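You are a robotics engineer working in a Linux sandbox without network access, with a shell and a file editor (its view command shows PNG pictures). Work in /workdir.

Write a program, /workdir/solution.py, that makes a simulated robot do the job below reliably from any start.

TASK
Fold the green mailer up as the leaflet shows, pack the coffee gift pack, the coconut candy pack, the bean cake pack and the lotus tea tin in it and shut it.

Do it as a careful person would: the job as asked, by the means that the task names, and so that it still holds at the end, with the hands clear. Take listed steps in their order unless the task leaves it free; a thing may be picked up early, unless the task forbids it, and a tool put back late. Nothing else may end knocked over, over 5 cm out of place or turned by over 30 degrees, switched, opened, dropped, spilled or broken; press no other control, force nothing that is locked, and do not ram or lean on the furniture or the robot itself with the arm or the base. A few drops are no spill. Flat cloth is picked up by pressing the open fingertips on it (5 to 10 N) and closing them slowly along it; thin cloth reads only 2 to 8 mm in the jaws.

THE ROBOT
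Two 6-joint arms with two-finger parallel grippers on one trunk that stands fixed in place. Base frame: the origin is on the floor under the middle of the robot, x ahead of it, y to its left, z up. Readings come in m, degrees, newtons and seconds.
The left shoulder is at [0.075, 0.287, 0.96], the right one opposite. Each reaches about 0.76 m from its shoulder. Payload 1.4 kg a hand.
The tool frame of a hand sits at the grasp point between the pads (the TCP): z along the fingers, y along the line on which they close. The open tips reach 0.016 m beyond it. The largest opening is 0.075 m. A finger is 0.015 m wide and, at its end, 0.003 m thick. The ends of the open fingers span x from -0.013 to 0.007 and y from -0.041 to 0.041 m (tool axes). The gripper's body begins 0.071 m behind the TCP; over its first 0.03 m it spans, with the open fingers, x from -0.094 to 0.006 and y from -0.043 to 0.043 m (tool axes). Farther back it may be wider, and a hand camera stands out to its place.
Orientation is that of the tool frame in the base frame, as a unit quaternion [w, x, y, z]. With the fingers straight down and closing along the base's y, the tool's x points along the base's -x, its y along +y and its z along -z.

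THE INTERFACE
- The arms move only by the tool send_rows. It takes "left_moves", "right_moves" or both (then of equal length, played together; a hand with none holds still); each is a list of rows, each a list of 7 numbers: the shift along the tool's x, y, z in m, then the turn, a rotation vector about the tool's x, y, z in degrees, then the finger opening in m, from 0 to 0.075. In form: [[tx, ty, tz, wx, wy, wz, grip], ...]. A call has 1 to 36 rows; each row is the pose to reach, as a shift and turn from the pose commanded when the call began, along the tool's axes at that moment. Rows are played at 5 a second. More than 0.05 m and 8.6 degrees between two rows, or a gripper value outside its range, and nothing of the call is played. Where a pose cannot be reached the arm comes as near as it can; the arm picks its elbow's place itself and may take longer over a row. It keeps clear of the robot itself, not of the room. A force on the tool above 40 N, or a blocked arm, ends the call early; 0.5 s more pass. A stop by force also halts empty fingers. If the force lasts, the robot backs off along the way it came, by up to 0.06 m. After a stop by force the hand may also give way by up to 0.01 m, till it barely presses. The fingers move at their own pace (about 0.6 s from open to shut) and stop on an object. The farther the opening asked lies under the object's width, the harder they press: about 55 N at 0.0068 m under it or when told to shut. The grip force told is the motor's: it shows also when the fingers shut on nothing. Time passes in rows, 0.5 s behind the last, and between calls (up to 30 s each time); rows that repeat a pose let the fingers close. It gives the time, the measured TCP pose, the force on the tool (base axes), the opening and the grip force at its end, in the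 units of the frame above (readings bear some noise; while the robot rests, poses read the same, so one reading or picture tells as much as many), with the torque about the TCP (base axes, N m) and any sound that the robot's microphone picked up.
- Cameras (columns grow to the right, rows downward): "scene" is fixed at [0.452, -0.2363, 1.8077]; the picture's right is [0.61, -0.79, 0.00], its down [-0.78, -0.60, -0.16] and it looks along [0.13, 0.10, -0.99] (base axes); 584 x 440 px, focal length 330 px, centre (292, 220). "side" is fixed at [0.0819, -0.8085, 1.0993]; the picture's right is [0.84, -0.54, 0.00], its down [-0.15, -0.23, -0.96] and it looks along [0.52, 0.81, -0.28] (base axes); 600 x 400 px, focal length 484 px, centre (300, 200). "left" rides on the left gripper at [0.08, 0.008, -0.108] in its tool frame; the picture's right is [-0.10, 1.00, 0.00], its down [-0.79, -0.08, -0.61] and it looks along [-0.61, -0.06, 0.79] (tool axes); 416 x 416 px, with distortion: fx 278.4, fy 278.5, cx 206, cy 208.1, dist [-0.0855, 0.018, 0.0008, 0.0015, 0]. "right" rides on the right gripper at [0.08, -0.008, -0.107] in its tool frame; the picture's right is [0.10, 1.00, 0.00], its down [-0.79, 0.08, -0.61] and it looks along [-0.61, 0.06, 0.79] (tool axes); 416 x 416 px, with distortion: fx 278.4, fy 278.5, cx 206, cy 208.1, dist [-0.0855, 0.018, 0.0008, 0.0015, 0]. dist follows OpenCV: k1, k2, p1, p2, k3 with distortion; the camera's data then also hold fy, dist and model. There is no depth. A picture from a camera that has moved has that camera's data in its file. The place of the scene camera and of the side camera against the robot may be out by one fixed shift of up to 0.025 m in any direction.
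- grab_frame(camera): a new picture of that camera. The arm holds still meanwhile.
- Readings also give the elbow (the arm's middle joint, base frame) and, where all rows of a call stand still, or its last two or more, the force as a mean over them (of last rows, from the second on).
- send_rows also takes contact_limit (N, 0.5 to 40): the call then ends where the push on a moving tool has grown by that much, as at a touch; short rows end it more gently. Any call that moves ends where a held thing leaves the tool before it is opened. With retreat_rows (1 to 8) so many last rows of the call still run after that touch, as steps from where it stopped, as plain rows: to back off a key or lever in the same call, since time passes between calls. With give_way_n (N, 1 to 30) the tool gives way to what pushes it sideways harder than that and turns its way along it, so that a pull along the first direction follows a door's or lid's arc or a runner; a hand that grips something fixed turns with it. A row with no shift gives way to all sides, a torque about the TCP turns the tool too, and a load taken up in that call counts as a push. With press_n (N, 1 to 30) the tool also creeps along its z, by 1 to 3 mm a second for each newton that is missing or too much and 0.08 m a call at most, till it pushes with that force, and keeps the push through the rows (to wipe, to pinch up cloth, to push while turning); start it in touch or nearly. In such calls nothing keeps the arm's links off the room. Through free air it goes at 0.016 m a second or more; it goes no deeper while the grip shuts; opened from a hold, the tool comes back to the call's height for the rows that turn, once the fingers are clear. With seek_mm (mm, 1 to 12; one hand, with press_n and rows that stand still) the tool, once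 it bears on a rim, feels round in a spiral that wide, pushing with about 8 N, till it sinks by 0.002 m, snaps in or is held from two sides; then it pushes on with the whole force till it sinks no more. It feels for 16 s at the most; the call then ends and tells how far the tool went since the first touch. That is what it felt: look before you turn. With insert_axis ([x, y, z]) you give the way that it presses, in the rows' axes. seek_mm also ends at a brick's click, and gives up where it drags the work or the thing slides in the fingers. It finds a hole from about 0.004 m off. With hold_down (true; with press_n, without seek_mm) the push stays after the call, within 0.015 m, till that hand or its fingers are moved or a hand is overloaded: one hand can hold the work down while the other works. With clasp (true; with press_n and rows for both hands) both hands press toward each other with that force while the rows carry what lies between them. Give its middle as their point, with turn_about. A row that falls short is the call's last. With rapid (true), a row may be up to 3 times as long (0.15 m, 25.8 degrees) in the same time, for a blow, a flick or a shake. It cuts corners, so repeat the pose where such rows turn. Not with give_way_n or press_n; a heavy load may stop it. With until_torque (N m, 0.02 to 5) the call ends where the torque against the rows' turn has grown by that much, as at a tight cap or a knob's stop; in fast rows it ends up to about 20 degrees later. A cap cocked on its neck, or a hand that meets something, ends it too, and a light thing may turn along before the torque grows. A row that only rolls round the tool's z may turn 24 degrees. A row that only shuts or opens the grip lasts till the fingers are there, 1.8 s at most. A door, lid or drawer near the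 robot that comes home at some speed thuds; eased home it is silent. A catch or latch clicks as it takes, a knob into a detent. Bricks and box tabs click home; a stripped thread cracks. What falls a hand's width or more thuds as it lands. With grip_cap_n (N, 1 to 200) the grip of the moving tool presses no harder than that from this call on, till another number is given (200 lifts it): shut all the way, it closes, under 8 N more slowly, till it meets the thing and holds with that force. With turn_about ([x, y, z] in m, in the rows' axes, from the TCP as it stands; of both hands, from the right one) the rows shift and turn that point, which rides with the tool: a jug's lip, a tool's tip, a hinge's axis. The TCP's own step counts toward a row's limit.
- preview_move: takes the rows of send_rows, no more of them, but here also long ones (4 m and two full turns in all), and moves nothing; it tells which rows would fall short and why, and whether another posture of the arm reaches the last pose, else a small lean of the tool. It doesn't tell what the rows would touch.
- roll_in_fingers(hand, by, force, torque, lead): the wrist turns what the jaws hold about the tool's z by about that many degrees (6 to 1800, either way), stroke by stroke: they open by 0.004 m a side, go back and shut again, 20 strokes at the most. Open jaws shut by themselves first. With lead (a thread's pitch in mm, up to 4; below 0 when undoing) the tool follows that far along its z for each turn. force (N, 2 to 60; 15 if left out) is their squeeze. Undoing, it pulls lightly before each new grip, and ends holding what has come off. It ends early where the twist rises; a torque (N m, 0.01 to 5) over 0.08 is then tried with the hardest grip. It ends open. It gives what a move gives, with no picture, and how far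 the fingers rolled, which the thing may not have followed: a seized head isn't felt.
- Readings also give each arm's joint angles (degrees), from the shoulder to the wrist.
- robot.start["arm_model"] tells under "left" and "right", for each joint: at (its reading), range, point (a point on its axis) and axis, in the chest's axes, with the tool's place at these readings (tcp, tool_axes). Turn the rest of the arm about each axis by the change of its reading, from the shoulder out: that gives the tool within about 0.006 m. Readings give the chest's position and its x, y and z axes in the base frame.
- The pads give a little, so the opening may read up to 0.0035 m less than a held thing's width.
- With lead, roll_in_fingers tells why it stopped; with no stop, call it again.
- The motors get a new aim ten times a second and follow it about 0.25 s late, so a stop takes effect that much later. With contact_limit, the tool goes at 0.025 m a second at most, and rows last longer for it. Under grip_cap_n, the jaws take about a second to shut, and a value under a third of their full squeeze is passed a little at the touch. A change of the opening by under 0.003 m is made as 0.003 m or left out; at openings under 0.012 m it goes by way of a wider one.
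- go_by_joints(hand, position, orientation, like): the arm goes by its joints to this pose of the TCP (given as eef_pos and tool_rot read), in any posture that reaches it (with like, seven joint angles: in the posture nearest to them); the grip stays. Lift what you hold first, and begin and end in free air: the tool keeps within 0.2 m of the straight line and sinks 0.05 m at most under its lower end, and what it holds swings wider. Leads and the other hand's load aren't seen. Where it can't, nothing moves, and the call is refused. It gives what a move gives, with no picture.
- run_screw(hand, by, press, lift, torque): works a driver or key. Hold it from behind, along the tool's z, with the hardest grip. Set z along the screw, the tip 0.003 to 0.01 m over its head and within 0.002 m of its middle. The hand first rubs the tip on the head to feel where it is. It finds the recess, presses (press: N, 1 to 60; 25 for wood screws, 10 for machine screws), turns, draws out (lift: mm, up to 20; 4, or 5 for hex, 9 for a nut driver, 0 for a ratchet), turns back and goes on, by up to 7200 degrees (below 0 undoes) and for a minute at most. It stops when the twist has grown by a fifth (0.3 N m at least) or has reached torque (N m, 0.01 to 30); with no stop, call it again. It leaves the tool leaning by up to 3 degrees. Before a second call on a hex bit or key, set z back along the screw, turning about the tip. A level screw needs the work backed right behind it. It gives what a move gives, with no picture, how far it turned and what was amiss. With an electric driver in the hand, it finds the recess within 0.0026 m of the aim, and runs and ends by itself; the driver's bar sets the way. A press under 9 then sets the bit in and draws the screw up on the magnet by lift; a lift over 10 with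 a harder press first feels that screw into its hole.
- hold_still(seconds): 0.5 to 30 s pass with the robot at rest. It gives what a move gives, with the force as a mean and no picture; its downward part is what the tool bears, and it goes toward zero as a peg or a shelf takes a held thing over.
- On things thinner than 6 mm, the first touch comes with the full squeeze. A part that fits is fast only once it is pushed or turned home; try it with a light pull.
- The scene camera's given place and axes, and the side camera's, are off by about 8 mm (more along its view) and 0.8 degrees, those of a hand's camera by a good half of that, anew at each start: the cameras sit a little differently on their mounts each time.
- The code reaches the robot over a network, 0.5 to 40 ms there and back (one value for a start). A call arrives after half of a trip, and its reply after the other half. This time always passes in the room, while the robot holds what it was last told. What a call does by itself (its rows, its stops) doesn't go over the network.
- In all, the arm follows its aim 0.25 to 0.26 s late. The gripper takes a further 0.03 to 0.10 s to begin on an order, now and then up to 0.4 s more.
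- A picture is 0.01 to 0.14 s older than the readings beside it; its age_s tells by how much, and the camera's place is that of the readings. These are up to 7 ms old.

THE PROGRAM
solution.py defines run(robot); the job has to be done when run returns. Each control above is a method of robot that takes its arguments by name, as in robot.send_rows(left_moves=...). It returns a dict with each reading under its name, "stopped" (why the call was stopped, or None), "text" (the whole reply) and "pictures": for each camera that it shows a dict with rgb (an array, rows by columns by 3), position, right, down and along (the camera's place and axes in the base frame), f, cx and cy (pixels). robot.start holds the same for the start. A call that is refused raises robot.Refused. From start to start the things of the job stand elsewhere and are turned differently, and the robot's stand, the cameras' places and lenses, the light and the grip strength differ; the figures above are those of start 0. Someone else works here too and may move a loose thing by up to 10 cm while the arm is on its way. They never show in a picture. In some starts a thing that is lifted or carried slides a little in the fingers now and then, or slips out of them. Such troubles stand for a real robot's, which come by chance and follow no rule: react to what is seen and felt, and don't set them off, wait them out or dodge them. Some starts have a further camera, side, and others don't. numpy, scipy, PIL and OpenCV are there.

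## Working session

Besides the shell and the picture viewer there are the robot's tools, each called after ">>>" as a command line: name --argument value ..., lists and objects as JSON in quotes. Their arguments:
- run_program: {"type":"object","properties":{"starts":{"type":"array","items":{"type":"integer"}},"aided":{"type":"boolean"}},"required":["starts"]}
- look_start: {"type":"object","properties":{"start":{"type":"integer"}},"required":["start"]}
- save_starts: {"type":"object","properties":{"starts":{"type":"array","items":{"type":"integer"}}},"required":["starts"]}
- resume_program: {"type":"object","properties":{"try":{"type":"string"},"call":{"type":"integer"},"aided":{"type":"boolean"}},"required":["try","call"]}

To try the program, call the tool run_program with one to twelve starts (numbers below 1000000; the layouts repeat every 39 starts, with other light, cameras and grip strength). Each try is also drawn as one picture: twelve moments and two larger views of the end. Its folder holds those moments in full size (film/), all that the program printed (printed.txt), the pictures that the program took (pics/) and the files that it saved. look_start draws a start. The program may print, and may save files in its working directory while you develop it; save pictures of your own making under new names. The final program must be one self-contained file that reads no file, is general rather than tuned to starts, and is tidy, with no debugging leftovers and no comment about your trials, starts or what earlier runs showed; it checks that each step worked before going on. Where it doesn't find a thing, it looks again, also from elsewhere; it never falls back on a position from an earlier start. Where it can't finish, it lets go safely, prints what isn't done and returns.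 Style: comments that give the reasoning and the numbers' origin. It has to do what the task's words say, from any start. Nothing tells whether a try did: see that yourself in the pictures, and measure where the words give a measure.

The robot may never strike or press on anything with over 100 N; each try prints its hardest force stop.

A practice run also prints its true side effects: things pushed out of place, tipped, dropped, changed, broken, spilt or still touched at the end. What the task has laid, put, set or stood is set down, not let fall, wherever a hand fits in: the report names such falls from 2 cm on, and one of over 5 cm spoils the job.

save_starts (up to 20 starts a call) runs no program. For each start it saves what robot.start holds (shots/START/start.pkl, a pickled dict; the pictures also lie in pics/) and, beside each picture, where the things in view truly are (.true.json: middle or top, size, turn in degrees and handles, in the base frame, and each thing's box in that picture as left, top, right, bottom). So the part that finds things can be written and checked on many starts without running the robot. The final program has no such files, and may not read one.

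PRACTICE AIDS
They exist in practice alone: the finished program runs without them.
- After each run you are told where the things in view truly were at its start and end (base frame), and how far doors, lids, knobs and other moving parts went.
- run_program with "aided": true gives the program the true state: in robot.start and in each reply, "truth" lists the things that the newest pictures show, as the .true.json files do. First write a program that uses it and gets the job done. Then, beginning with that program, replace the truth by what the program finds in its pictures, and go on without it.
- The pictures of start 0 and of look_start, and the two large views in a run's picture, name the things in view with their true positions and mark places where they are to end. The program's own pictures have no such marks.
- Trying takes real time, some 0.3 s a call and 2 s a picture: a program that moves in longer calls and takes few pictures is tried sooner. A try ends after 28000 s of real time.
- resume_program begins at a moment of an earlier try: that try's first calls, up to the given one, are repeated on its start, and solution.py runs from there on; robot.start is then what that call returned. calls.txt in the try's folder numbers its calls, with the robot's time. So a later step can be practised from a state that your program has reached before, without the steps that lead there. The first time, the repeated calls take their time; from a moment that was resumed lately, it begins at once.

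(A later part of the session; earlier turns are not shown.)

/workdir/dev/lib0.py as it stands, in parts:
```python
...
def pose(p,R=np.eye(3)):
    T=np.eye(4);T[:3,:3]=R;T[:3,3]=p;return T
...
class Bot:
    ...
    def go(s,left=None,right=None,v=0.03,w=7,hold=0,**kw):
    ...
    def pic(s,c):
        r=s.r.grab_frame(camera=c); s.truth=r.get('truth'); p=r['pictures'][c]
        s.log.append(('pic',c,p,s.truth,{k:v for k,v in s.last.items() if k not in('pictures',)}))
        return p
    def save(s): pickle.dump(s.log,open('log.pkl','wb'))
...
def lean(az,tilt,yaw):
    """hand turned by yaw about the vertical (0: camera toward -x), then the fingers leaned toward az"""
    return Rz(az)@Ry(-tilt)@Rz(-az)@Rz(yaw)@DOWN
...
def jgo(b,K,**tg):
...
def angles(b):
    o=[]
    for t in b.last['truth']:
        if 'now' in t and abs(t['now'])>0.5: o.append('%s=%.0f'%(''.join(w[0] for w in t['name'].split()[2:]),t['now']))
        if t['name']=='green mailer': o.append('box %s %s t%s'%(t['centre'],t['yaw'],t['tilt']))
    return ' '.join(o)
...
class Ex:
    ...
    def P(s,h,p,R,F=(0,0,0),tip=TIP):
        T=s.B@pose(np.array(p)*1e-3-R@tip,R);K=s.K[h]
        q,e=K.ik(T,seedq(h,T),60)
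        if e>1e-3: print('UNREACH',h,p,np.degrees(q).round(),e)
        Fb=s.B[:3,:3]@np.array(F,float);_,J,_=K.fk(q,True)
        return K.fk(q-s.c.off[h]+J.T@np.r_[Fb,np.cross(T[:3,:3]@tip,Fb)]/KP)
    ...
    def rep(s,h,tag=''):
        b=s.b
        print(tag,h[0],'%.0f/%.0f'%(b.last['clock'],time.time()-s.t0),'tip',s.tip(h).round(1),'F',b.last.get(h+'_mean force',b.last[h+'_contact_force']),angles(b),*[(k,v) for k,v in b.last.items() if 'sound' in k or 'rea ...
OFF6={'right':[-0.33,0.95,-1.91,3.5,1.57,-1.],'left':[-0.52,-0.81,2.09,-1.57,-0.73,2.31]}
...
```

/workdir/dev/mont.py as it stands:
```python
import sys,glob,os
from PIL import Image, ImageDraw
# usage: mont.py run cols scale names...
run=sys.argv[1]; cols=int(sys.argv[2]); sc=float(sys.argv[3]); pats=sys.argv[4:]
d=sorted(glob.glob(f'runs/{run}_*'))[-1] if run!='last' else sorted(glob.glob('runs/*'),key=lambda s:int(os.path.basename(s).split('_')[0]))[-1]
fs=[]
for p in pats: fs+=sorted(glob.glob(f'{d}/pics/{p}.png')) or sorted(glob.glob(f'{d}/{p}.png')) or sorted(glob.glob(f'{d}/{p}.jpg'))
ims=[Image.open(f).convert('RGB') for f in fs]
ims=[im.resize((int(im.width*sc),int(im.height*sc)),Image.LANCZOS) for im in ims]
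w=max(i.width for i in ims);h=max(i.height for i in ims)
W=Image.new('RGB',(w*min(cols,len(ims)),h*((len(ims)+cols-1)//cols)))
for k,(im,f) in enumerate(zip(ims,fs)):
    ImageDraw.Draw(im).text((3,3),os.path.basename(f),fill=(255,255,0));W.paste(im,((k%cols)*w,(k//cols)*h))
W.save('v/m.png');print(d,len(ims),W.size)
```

>>> run_program --starts '[6]' --aided true

```text
start 6: the program ran to its end; ended at 14 s after 16 calls; force stops 0; side effects: gift box is still touched; picture: runs/010_start6/film.png
truly, at the start (base frame, m): green mailer middle [0.378, -0.056, 0.721], turned -90.0 degrees; coffee gift pack middle [0.311, 0.261, 0.731], turned -79.0 degrees; green mailer inside top [0.382, -0.056, 0.723], turned -90.0 degrees; coconut candy pack middle [0.326, -0.363, 0.729], turned -97.0 degrees; bean cake pack middle [0.433, 0.291, 0.729], turned -81.0 degrees; lotus tea tin middle [0.473, -0.378, 0.73], turned 17.0 degrees; green mailer right outer wall middle [0.378, -0.189, 0.721], turned to -0.0 degrees (shut 90.0, open 0.0); green mailer left front ear middle [0.293, 0.068, 0.721], turned to -0.0 degrees (shut 90.0, open 0.0); green mailer right wall top middle [0.378, -0.221, 0.721], turned to 0.0 degrees (shut 90.0, open 0.0); green mailer left outer wall middle [0.378, 0.076, 0.721], turned to -0.0 degrees (shut 90.0, open 0.0); green mailer right front ear middle [0.294, -0.181, 0.721], turned to -0.0 degrees (shut 90.0, open 0.0); green mailer left wall top middle [0.378, 0.109, 0.721], turned to 0.0 degrees (shut 90.0, open 0.0); green mailer right inner wall middle [0.378, -0.253, 0.721], turned to 0.0 degrees (shut 90.0, open 0.0); green mailer left inner wall middle [0.377, 0.14, 0.721], turned to 0.0 degrees (shut 90.0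, open 0.0); green mailer right back ear middle [0.462, -0.181, 0.721], turned to 0.0 degrees (shut 90.0, open 0.0); green mailer front wall middle [0.293, -0.056, 0.721], turned to 0.0 degrees (shut 90.0, open 0.0)
truly, at the end (base frame, m): green mailer middle [0.378, -0.056, 0.721], turned -90.0 degrees; coffee gift pack middle [0.311, 0.261, 0.731], turned -79.0 degrees; green mailer inside top [0.382, -0.056, 0.723], turned -90.0 degrees; coconut candy pack middle [0.326, -0.363, 0.729], turned -97.0 degrees; bean cake pack middle [0.433, 0.291, 0.729], turned -81.0 degrees; lotus tea tin middle [0.473, -0.378, 0.73], turned 17.0 degrees; green mailer right inner wall middle [0.378, -0.253, 0.722], turned to -0.0 degrees (shut 90.0, open 0.0); green mailer right wall top middle [0.378, -0.221, 0.722], turned to -0.1 degrees (shut 90.0, open 0.0); green mailer left outer wall middle [0.378, 0.077, 0.721], turned to 0.0 degrees (shut 90.0, open 0.0); green mailer right outer wall middle [0.378, -0.188, 0.722], turned to 0.0 degrees (shut 90.0, open 0.0); green mailer front wall middle [0.293, -0.056, 0.722], turned to 0.0 degrees (shut 90.0, open 0.0); green mailer back wall middle [0.463, -0.056, 0.721], turned to 0.0 degrees (shut 90.0, open 0.0); green mailer left wall top middle [0.378, 0.109, 0.722], turned to -0.0 degrees (shut 90.0, open 0.0); green mailer left front ear middle [0.293, 0.069, 0.722], turned to 0.0 degrees (shut 90.0, open 0.0); green mailer left back ear middle [0.462, 0.069, 0.721], turned to 0.0 degrees (shut 90.0, open 0.0); green mailer right front ear middle [0.294, -0.181, 0.722], turned to 0.0 degrees (shut 90.0, open 0.0)
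truly, parts that move: green mailer right outer wall turns from 90 (shut) to 0 (open) degrees: -0 at the start, -0 to -0 on the way, 0 at the end; green mailer left front ear turns from 90 (shut) to 0 (open) degrees: -0 at the start, -0 to -0 on the way, 0 at the end; green mailer right wall top turns from 90 (shut) to 0 (open) degrees: 0 at the start, -0.1 to 0 on the way, -0.1 at the end; green mailer left outer wall turns from 90 (shut) to 0 (open) degrees: -0 at the start, -0 to -0 on the way, 0 at the end; green mailer right front ear turns from 90 (shut) to 0 (open) degrees: -0 at the start, -0 to -0 on the way, 0 at the end; green mailer left wall top turns from 90 (shut) to 0 (open) degrees: 0 at the start, 0 to 0 on the way, -0 at the end; green mailer right inner wall turns from 90 (shut) to 0 (open) degrees: 0 at the start, 0 to 0 on the way, -0 at the end; green mailer left inner wall turns from 90 (shut) to 0 (open) degrees: 0 at the start, 0 to 0 on the way, -0 at the end
```

```bash
cd /workdir; cat runs/010*/out.txt | cut -c1-200; python3 dev/mont.py last 4 0.9 '0[0-9][1-9]_right' '0[1-9]0_right' '0[0-9][1-9]_side' '0[1-9]0_side'
```

```text
 l 4/4 tip [ 1.7 50.8  6.1] F [-0.3, -0.5, 0.1] box [0.378, -0.056, 0.721] -90.0 t0
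 r 4/4 tip [  -2.2 -238.7    2.9] F [0.5, 0.6, 0.2] box [0.378, -0.056, 0.721] -90.0 t0
 l 4/7 tip [-0.5 53.2  3. ] F [0.3, -0.3, 6.1] box [0.378, -0.056, 0.721] -90.0 t0
 r 4/7 tip [   0.4 -239.4    0.9] F [-0.5, -0.1, 1.3] box [0.378, -0.056, 0.721] -90.0 t0
 l 6/9 tip [-1.1 54.2  1.9] F [-0.2, -0.1, 13.1] box [0.378, -0.056, 0.721] -90.0 t0
 r 6/9 tip [   1.4 -240.     0.3] F [0.8, 0.9, 3.1] box [0.378, -0.056, 0.721] -90.0 t0
 r 7/13 tip [   1.7 -230.9    0.9] F [0.1, -4.5, 3.7] box [0.378, -0.056, 0.721] -90.0 t0
3 r 8/16 tip [   1.3 -229.9    1.1] F [-0.1, -6.3, 3.4] box [0.378, -0.056, 0.721] -90.0 t0
6 r 9/19 tip [   0.9 -228.2    1.2] F [-1.2, -8.7, 3.9] box [0.378, -0.056, 0.721] -90.0 t0
1 r 10/22 tip [   1.1 -228.7    1.5] F [0.5, -6.9, 1.2] box [0.378, -0.056, 0.721] -90.0 t0
1 r 11/24 tip [   0.9 -228.7    1.7] F [-0.4, -6.4, -0.3] box [0.378, -0.056, 0.721] -90.0 t0
3 r 12/27 tip [   0.9 -228.8    1.8] F [-0.3, -6.4, 0.0] box [0.378, -0.056, 0.721] -90.0 t0
8 r 12/30 tip [  -2.8 -206.7   14. ] F [0.5, -0.2, 0.2] box [0.378, -0.056, 0.721] -90.0 t0
15 r 13/32 tip [  -6.1 -204.9   22.4] F [0.7, -0.2, -0.7] box [0.378, -0.056, 0.721] -90.0 t0
runs/010_start6 4 (2160, 374)
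```

View /workdir/v/m.png

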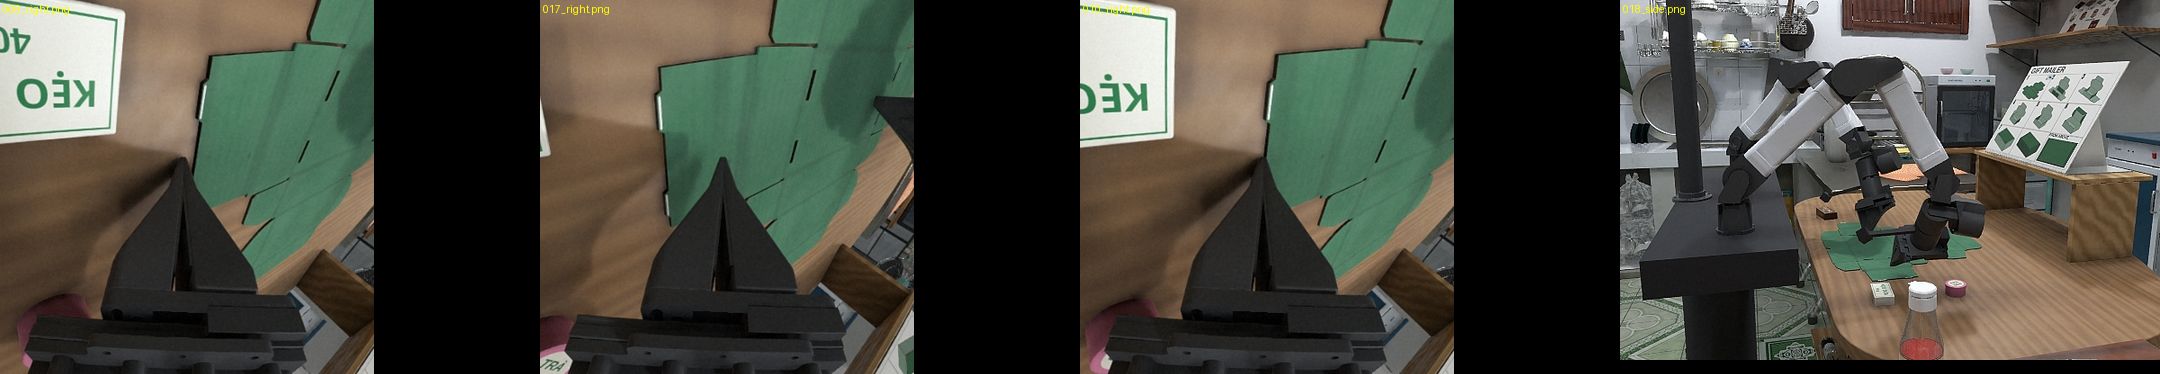

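```bash
cd /workdir; cat > dev/e5.py <<'E'
SIM=1
def run2(robot):
    x=Ex(robot,pose([0.378,-0.0563,0.72]),OFF6);b=x.b;P=x.P;rep=x.rep
    RL=lean(-70,25,-20)
    jgo(b,x.K,left=(P('left',(0,50,30),RL),0),right=(P('right',(0,-237,30),lean(90,15,0)),0.07))
    b.go(left=[P('left',(0,50,4),RL)]);b.go(left=[P('left',(0,50,3),RL,(0,0,-14))])
    tip=np.array([0,-0.035,0.016])
    for tilt,f in ((15,3),(30,4),(8,6)):
        RR=lean(90,tilt,0);Q=lambda p,F=(0,0,0):P('right',p,RR,F,tip)
        b.go(right=[Q((0,-235,25)),Q((0,-235,3))])
        b.go(right=[Q((0,-235,1),(0,0,-2)),Q((0,-224,1),(0,1,-2)),Q((0,-223,1),(0,f,-1))],v=0.006,hold=1);rep('right',(tilt,f,x.tip('right',tip).round(1)))
        b.pic('right')
        for z in (3,6,10,16): b.go(right=[Q((0,-223,z),(0,f,0.5))],v=0.003);rep('right',(z,x.tip('right',tip).round(1)))
        b.pic('right')
        if 'w=' in angles(b): break
    b.pic('side')
    b.save()
E
cat dev/lib0.py dev/e5.py > solution.py
```

```text
(no output)
```

>>> run_program --starts '[6]' --aided true

```text
start 6: the program ran to its end; ended at 11 s after 12 calls; force stops 0; side effects: gift box is still touched; gift box right inner is still touched; picture: runs/011_start6/film.png
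truly, at the start (base frame, m): green mailer middle [0.378, -0.056, 0.721], turned -90.0 degrees; coffee gift pack middle [0.311, 0.261, 0.731], turned -79.0 degrees; green mailer inside top [0.382, -0.056, 0.723], turned -90.0 degrees; coconut candy pack middle [0.326, -0.363, 0.729], turned -97.0 degrees; bean cake pack middle [0.433, 0.291, 0.729], turned -81.0 degrees; lotus tea tin middle [0.473, -0.378, 0.73], turned 17.0 degrees; green mailer right outer wall middle [0.378, -0.189, 0.721], turned to -0.0 degrees (shut 90.0, open 0.0); green mailer left front ear middle [0.293, 0.068, 0.721], turned to -0.0 degrees (shut 90.0, open 0.0); green mailer right wall top middle [0.378, -0.221, 0.721], turned to 0.0 degrees (shut 90.0, open 0.0); green mailer left outer wall middle [0.378, 0.076, 0.721], turned to -0.0 degrees (shut 90.0, open 0.0); green mailer right front ear middle [0.294, -0.181, 0.721], turned to -0.0 degrees (shut 90.0, open 0.0); green mailer left wall top middle [0.378, 0.109, 0.721], turned to 0.0 degrees (shut 90.0, open 0.0); green mailer right inner wall middle [0.378, -0.253, 0.721], turned to 0.0 degrees (shut 90.0, open 0.0); green mailer left inner wall middle [0.377, 0.14, 0.721], turned to 0.0 degrees (shut 90.0, open 0.0); green mailer right back ear middle [0.462, -0.181, 0.721], turned to 0.0 degrees (shut 90.0, open 0.0); green mailer front wall middle [0.293, -0.056, 0.721], turned to 0.0 degrees (shut 90.0, open 0.0)
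truly, at the end (base frame, m): green mailer middle [0.378, -0.056, 0.721], turned -90.0 degrees; coffee gift pack middle [0.311, 0.261, 0.731], turned -79.0 degrees; green mailer inside top [0.382, -0.056, 0.723], turned -90.0 degrees; coconut candy pack middle [0.326, -0.363, 0.729], turned -97.0 degrees; bean cake pack middle [0.433, 0.291, 0.729], turned -81.0 degrees; lotus tea tin middle [0.473, -0.378, 0.73], turned 17.0 degrees; green mailer right inner wall middle [0.378, -0.252, 0.729], turned to 1.6 degrees (shut 90.0, open 0.0); green mailer right wall top middle [0.378, -0.221, 0.725], turned to 1.9 degrees (shut 90.0, open 0.0); green mailer right outer wall middle [0.378, -0.189, 0.723], turned to 3.5 degrees (shut 90.0, open 0.0); green mailer left outer wall middle [0.378, 0.076, 0.721], turned to 0.0 degrees (shut 90.0, open 0.0); green mailer front wall middle [0.293, -0.056, 0.721], turned to 0.0 degrees (shut 90.0, open 0.0); green mailer back wall middle [0.463, -0.056, 0.721], turned to 0.0 degrees (shut 90.0, open 0.0); green mailer left front ear middle [0.293, 0.069, 0.721], turned to 0.0 degrees (shut 90.0, open 0.0); green mailer left wall top middle [0.378, 0.109, 0.721], turned to -0.0 degrees (shut 90.0, open 0.0); green mailer left back ear middle [0.462, 0.069, 0.721], turned to 0.0 degrees (shut 90.0, open 0.0); green mailer right back ear middle [0.462, -0.181, 0.721], turned to 0.0 degrees (shut 90.0, open 0.0)
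truly, parts that move: green mailer right outer wall turns from 90 (shut) to 0 (open) degrees: -0 at the start, -0 to 3.5 on the way, 3.5 at the end; green mailer left front ear turns from 90 (shut) to 0 (open) degrees: -0 at the start, -0 to -0 on the way, 0 at the end; green mailer right wall top turns from 90 (shut) to 0 (open) degrees: 0 at the start, 0 to 1.9 on the way, 1.9 at the end; green mailer left outer wall turns from 90 (shut) to 0 (open) degrees: -0 at the start, -0 to -0 on the way, 0 at the end; green mailer right front ear turns from 90 (shut) to 0 (open) degrees: -0 at the start, -0 to -0 on the way, -0 at the end; green mailer left wall top turns from 90 (shut) to 0 (open) degrees: 0 at the start, 0 to 0 on the way, -0 at the end; green mailer right inner wall turns from 90 (shut) to 0 (open) degrees: 0 at the start, 0 to 1.6 on the way, 1.6 at the end; green mailer left inner wall turns from 90 (shut) to 0 (open) degrees: 0 at the start, 0 to 0 on the way, -0 at the end
```

```bash
cd /workdir; cat runs/011*/out.txt | cut -c1-200; python3 dev/mont.py last 4 0.9 '0[0-9][1-9]_right' '0[1-9]0_right' 
```

```text
(15, 3, array([   0.3, -226.6,    1.8])) r 8/16 tip [   0.3 -192.7   10.8] F [-0.4, -4.4, 0.9] box [0.378, -0.056, 0.721] -90.0 t0
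(3, array([  -0.2, -226.5,    2.3])) r 9/19 tip [  -0.1 -192.7   11.2] F [0.4, -4.2, -0.6] box [0.378, -0.056, 0.721] -90.0 t0
(6, array([  -0.5, -226.3,    3.3])) r 9/21 tip [  -0.5 -192.4   12.1] F [-1.1, -4.9, -1.3] box [0.378, -0.056, 0.721] -90.0 t0
(10, array([  -0.5, -226.4,    7. ])) r 10/23 tip [  -0.5 -192.5   15.8] F [-0.6, -3.8, 0.4] box [0.378, -0.056, 0.721] -90.0 t0 row=2
(16, array([  -0.6, -226.2,   13.5])) r 11/26 tip [  -0.6 -192.3   22.3] F [-0.5, -2.8, -0.5] box [0.378, -0.056, 0.721] -90.0 t0 riw=2 rwt=2 row=3
runs/011_start6 2 (748, 374)
```

View /workdir/v/m.png

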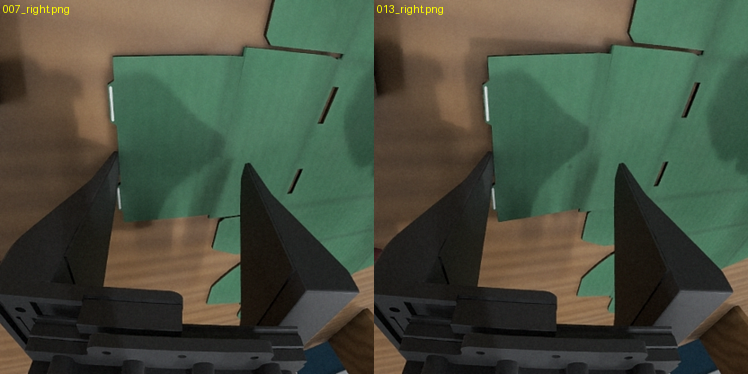

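```bash
cd /workdir; ls; ls dev runs; cat dev/lib0.py; cat dev/e5.py
```

```text
dev
pics
runs
shots
solution.py
start0
v
dev:
avg.npy
e1.py
e2.py
e3.py
e4.py
e5.py
fits.pkl
flat.py
kcal.py
lib0.py
mont.py
rect.py
showavg.py
stiff.py
tips.py
ws.py

runs:
003_start0
004_start0
005_start6
006_start6
007_start0
008_start6
009_start6
010_start6
011_start6
import numpy as np, cv2, pickle, time
from scipy.spatial.transform import Rotation as Rot
np.set_printoptions(precision=4,suppress=True,linewidth=160)
def quat2R(q): return Rot.from_quat([q[1],q[2],q[3],q[0]]).as_matrix()
def R2quat(R):
    q=Rot.from_matrix(R).as_quat(); return [q[3],q[0],q[1],q[2]]
def rotv(v): return Rot.from_rotvec(v).as_matrix()
def logR(R): return Rot.from_matrix(R).as_rotvec()
def Rz(a): return rotv([0,0,np.radians(a)])
def Ry(a): return rotv([0,np.radians(a),0])
def Rx(a): return rotv([np.radians(a),0,0])
DOWN=np.diag([-1.,1,-1])
def pose(p,R=np.eye(3)):
    T=np.eye(4);T[:3,:3]=R;T[:3,3]=p;return T
inv=np.linalg.inv
IDX=[0,1,3,4,5,6]
class Kin:
    def __init__(s,m,chest=(0,0,0.96)):
        s.q0=np.radians(np.array(m['at'])[IDX]); s.rng=np.radians(np.array(m['range'])[IDX])
        s.pt=np.array(m['point'])[IDX]+chest; s.ax=np.array(m['axis'],float)[IDX]; s.ax/=np.linalg.norm(s.ax,axis=1)[:,None]
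        U,_,V=np.linalg.svd(np.array(m['tool_axes']).T)
        s.T0=pose(np.array(m['tcp'])+chest,U@V)
    def fk(s,q,full=False):
        T=np.eye(4);P=[];A=[]
        for i in range(6):
            P.append(T[:3,:3]@s.pt[i]+T[:3,3]);A.append(T[:3,:3]@s.ax[i])
            R=cv2.Rodrigues(s.ax[i]*(q[i]-s.q0[i]))[0]
            T=T@pose(s.pt[i]-R@s.pt[i],R)
        T=T@s.T0
        if not full: return T
        P=np.array(P);A=np.array(A)
        return T,np.vstack([np.cross(A,T[:3,3]-P).T,A.T]),P
    def ik(s,T,q,it=40):
        q=q.copy()
        for _ in range(it):
            F,J,_=s.fk(q,True)
            e=np.r_[T[:3,3]-F[:3,3],0.2*cv2.Rodrigues(T[:3,:3]@F[:3,:3].T)[0].ravel()]
            if np.abs(e).max()<1e-5: break
            J[3:]*=0.2
            d=np.linalg.solve(J.T@J+1e-5*np.eye(6),J.T@e)
            d*=min(1,0.4/np.abs(d).max())
            q=np.clip(q+d,s.rng[:,0],s.rng[:,1])
        return q,np.linalg.norm(e)
def interp(A,B,t):
    return pose(A[:3,3]+t*(B[:3,3]-A[:3,3]),A[:3,:3]@rotv(t*logR(A[:3,:3].T@B[:3,:3])))
class Bot:
    def __init__(s,robot):
        s.r=robot; s.last=robot.start
        s.cmd={h:s.read(h) for h in('left','right')}
        s.grip={h:min(0.075,s.last[h+'_finger_gap']) for h in('left','right')}
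        s.log=[]
    def read(s,h): return pose(s.last[h+'_eef_pos'],quat2R(s.last[h+'_tool_rot']))
    def q(s,h): return np.radians(np.array(s.last[h+'_joint angles'])[IDX])
    def plan(s,h,way,v=0.03,w=7):
        out=[];A=s.cmd[h];g=s.grip[h]
        for B in way:
            if isinstance(B,tuple): B,g=B
            n=max(1,int(np.ceil(max(np.linalg.norm(B[:3,3]-A[:3,3])/v,np.degrees(np.linalg.norm(logR(A[:3,:3].T@B[:3,:3])))/w)-1e-6)))
            out+=[(interp(A,B,(i+1)/n),g) for i in range(n)];A=B
        return out
    def go(s,left=None,right=None,v=0.03,w=7,hold=0,**kw):
        P={h:s.plan(h,way,v,w) for h,way in(('left',left),('right',right)) if way is not None}
        n=max(len(p) for p in P.values())+hold
        for h in P: P[h]+= [P[h][-1]]*(n-len(P[h]))
        for k in range(0,n,36):
            a={}
            for h in P:
                I=inv(s.cmd[h]);rows=[]
                for T,g in P[h][k:k+36]:
                    D=I@T;rows.append([float(x) for x in np.r_[D[:3,3],np.degrees(logR(D[:3,:3])),g]])
                a[h+'_moves']=rows
            s.last=s.r.send_rows(**a,**kw)
            for h in P: s.cmd[h],s.grip[h]=P[h][k:k+36][-1]
            if s.last['stopped']:
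                print('STOP',s.last['stopped']);break
            if any('reach' in k for k in s.last):
                print(s.last['text']); s.save(); raise SystemExit
        s.log.append(({h:s.cmd[h].copy() for h in s.cmd},{k:v for k,v in s.last.items() if k not in('pictures',)}))
        return s.last
    def show(s,h,tag=''):
        T=s.read(h);C=s.cmd[h]
        print(tag,h,'t',s.last['clock'],'pos',T[:3,3],'err mm',np.round(1e3*(T[:3,3]-C[:3,3]),1),'deg',np.round(np.degrees(logR(T[:3,:3]@C[:3,:3].T)),1),'F',s.last[h+'_contact_force'],'q',np.round(np.degrees(s.q(h))))
    def pic(s,c):
        r=s.r.grab_frame(camera=c); s.truth=r.get('truth'); p=r['pictures'][c]
        s.log.append(('pic',c,p,s.truth,{k:v for k,v in s.last.items() if k not in('pictures',)}))
        return p
    def save(s): pickle.dump(s.log,open('log.pkl','wb'))
def box_frame(truth):
    th={t['name']:t for t in truth}
    c=np.array(th['green mailer']['centre']);c[2]=0.72
    return pose(c,Rz(th['green mailer']['yaw']+90))
def tool(az,tilt,roll=0):
    """fingers lean by tilt from straight down toward azimuth az; roll 0 = camera under/behind"""
    return Rz(az)@Ry(-tilt)@DOWN@Rz(roll)
def lean(az,tilt,yaw):
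    """hand turned by yaw about the vertical (0: camera toward -x), then the fingers leaned toward az"""
    return Rz(az)@Ry(-tilt)@Rz(-az)@Rz(yaw)@DOWN
def seedq(h,T):
    s=1 if h=='left' else -1
    a=np.arctan2(T[1,3]-0.3*s,T[0,3]-0.06)
    return np.array([-s*a,0.6,1.7,0.8,np.pi/2,0])
def jgo(b,K,**tg):
    P={}
    for h,(T,g) in tg.items():
        q0,_=K[h].ik(b.cmd[h],b.q(h)); q1,e=K[h].ik(T,seedq(h,T),80)
        if e>1e-3: print('UNREACH',h,T[:3,3],np.degrees(q1).round(),e); return False
        P[h]=[(K[h].fk(q0+(q1-q0)*t),g) for t in np.linspace(0,1,2+int(np.abs(q1-q0).max()/0.13))[1:]]
    r=b.go(**P,v=0.045,w=8.4,hold=2)
    for k in r:
        if 'reach' in k or 'short' in k: print('SHORT',k,r[k]); b.cmd={h:b.read(h) for h in b.cmd}; return False
    return True
import builtins
_LOG=[]
def print(*a,**k):
    _LOG.append(' '.join(str(x) for x in a))
    if 'SIM' in globals(): open('out.txt','a').write(_LOG[-1]+'\n')
    else: builtins.print(*a,**k)
class Cal:
    def __init__(s,b,K,off): s.b=b;s.K=K;s.off={h:np.radians(off[h]) for h in off}
    def cmd(s,h,T,q=None):
        q,e=s.K[h].ik(T,seedq(h,T) if q is None else q,60)
        if e>1e-3: print('UNREACH',h,T[:3,3],np.degrees(q).round(),e)
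        return s.K[h].fk(q-s.off[h])
    def true(s,h):
        T=s.b.read(h);q,_=s.K[h].ik(T,s.b.q(h));return s.K[h].fk(q+s.off[h])
def angles(b):
    o=[]
    for t in b.last['truth']:
        if 'now' in t and abs(t['now'])>0.5: o.append('%s=%.0f'%(''.join(w[0] for w in t['name'].split()[2:]),t['now']))
        if t['name']=='green mailer': o.append('box %s %s t%s'%(t['centre'],t['yaw'],t['tilt']))
    return ' '.join(o)
KP=np.array([80,80,80,10,10,10.])
TIP=np.array([0,0,0.016])
class Ex:
    def __init__(s,robot,B,off):
        s.b=Bot(robot);s.B=B;s.K={h:Kin(robot.start['arm_model'][h]) for h in('left','right')};s.c=Cal(s.b,s.K,off);s.t0=time.time()
    def P(s,h,p,R,F=(0,0,0),tip=TIP):
        T=s.B@pose(np.array(p)*1e-3-R@tip,R);K=s.K[h]
        q,e=K.ik(T,seedq(h,T),60)
        if e>1e-3: print('UNREACH',h,p,np.degrees(q).round(),e)
        Fb=s.B[:3,:3]@np.array(F,float);_,J,_=K.fk(q,True)
        return K.fk(q-s.c.off[h]+J.T@np.r_[Fb,np.cross(T[:3,:3]@tip,Fb)]/KP)
    def tip(s,h,tip=TIP):
        T=inv(s.B)@s.c.true(h);return 1e3*(T[:3,3]+T[:3,:3]@tip)
    def rep(s,h,tag=''):
        b=s.b
        print(tag,h[0],'%.0f/%.0f'%(b.last['clock'],time.time()-s.t0),'tip',s.tip(h).round(1),'F',b.last.get(h+'_mean force',b.last[h+'_contact_force']),angles(b),*[(k,v) for k,v in b.last.items() if 'sound' in k or 'reach' in k or 'hear' in k])
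OFF6={'right':[-0.33,0.95,-1.91,3.5,1.57,-1.],'left':[-0.52,-0.81,2.09,-1.57,-0.73,2.31]}
def run(robot):
    try: run2(robot)
    except SystemExit: pass
SIM=1
def run2(robot):
    x=Ex(robot,pose([0.378,-0.0563,0.72]),OFF6);b=x.b;P=x.P;rep=x.rep
    RL=lean(-70,25,-20)
    jgo(b,x.K,left=(P('left',(0,50,30),RL),0),right=(P('right',(0,-237,30),lean(90,15,0)),0.07))
    b.go(left=[P('left',(0,50,4),RL)]);b.go(left=[P('left',(0,50,3),RL,(0,0,-14))])
    tip=np.array([0,-0.035,0.016])
    for tilt,f in ((15,3),(30,4),(8,6)):
        RR=lean(90,tilt,0);Q=lambda p,F=(0,0,0):P('right',p,RR,F,tip)
        b.go(right=[Q((0,-235,25)),Q((0,-235,3))])
        b.go(right=[Q((0,-235,1),(0,0,-2)),Q((0,-224,1),(0,1,-2)),Q((0,-223,1),(0,f,-1))],v=0.006,hold=1);rep('right',(tilt,f,x.tip('right',tip).round(1)))
        b.pic('right')
        for z in (3,6,10,16): b.go(right=[Q((0,-223,z),(0,f,0.5))],v=0.003);rep('right',(z,x.tip('right',tip).round(1)))
        b.pic('right')
        if 'w=' in angles(b): break
    b.pic('side')
    b.save()
```

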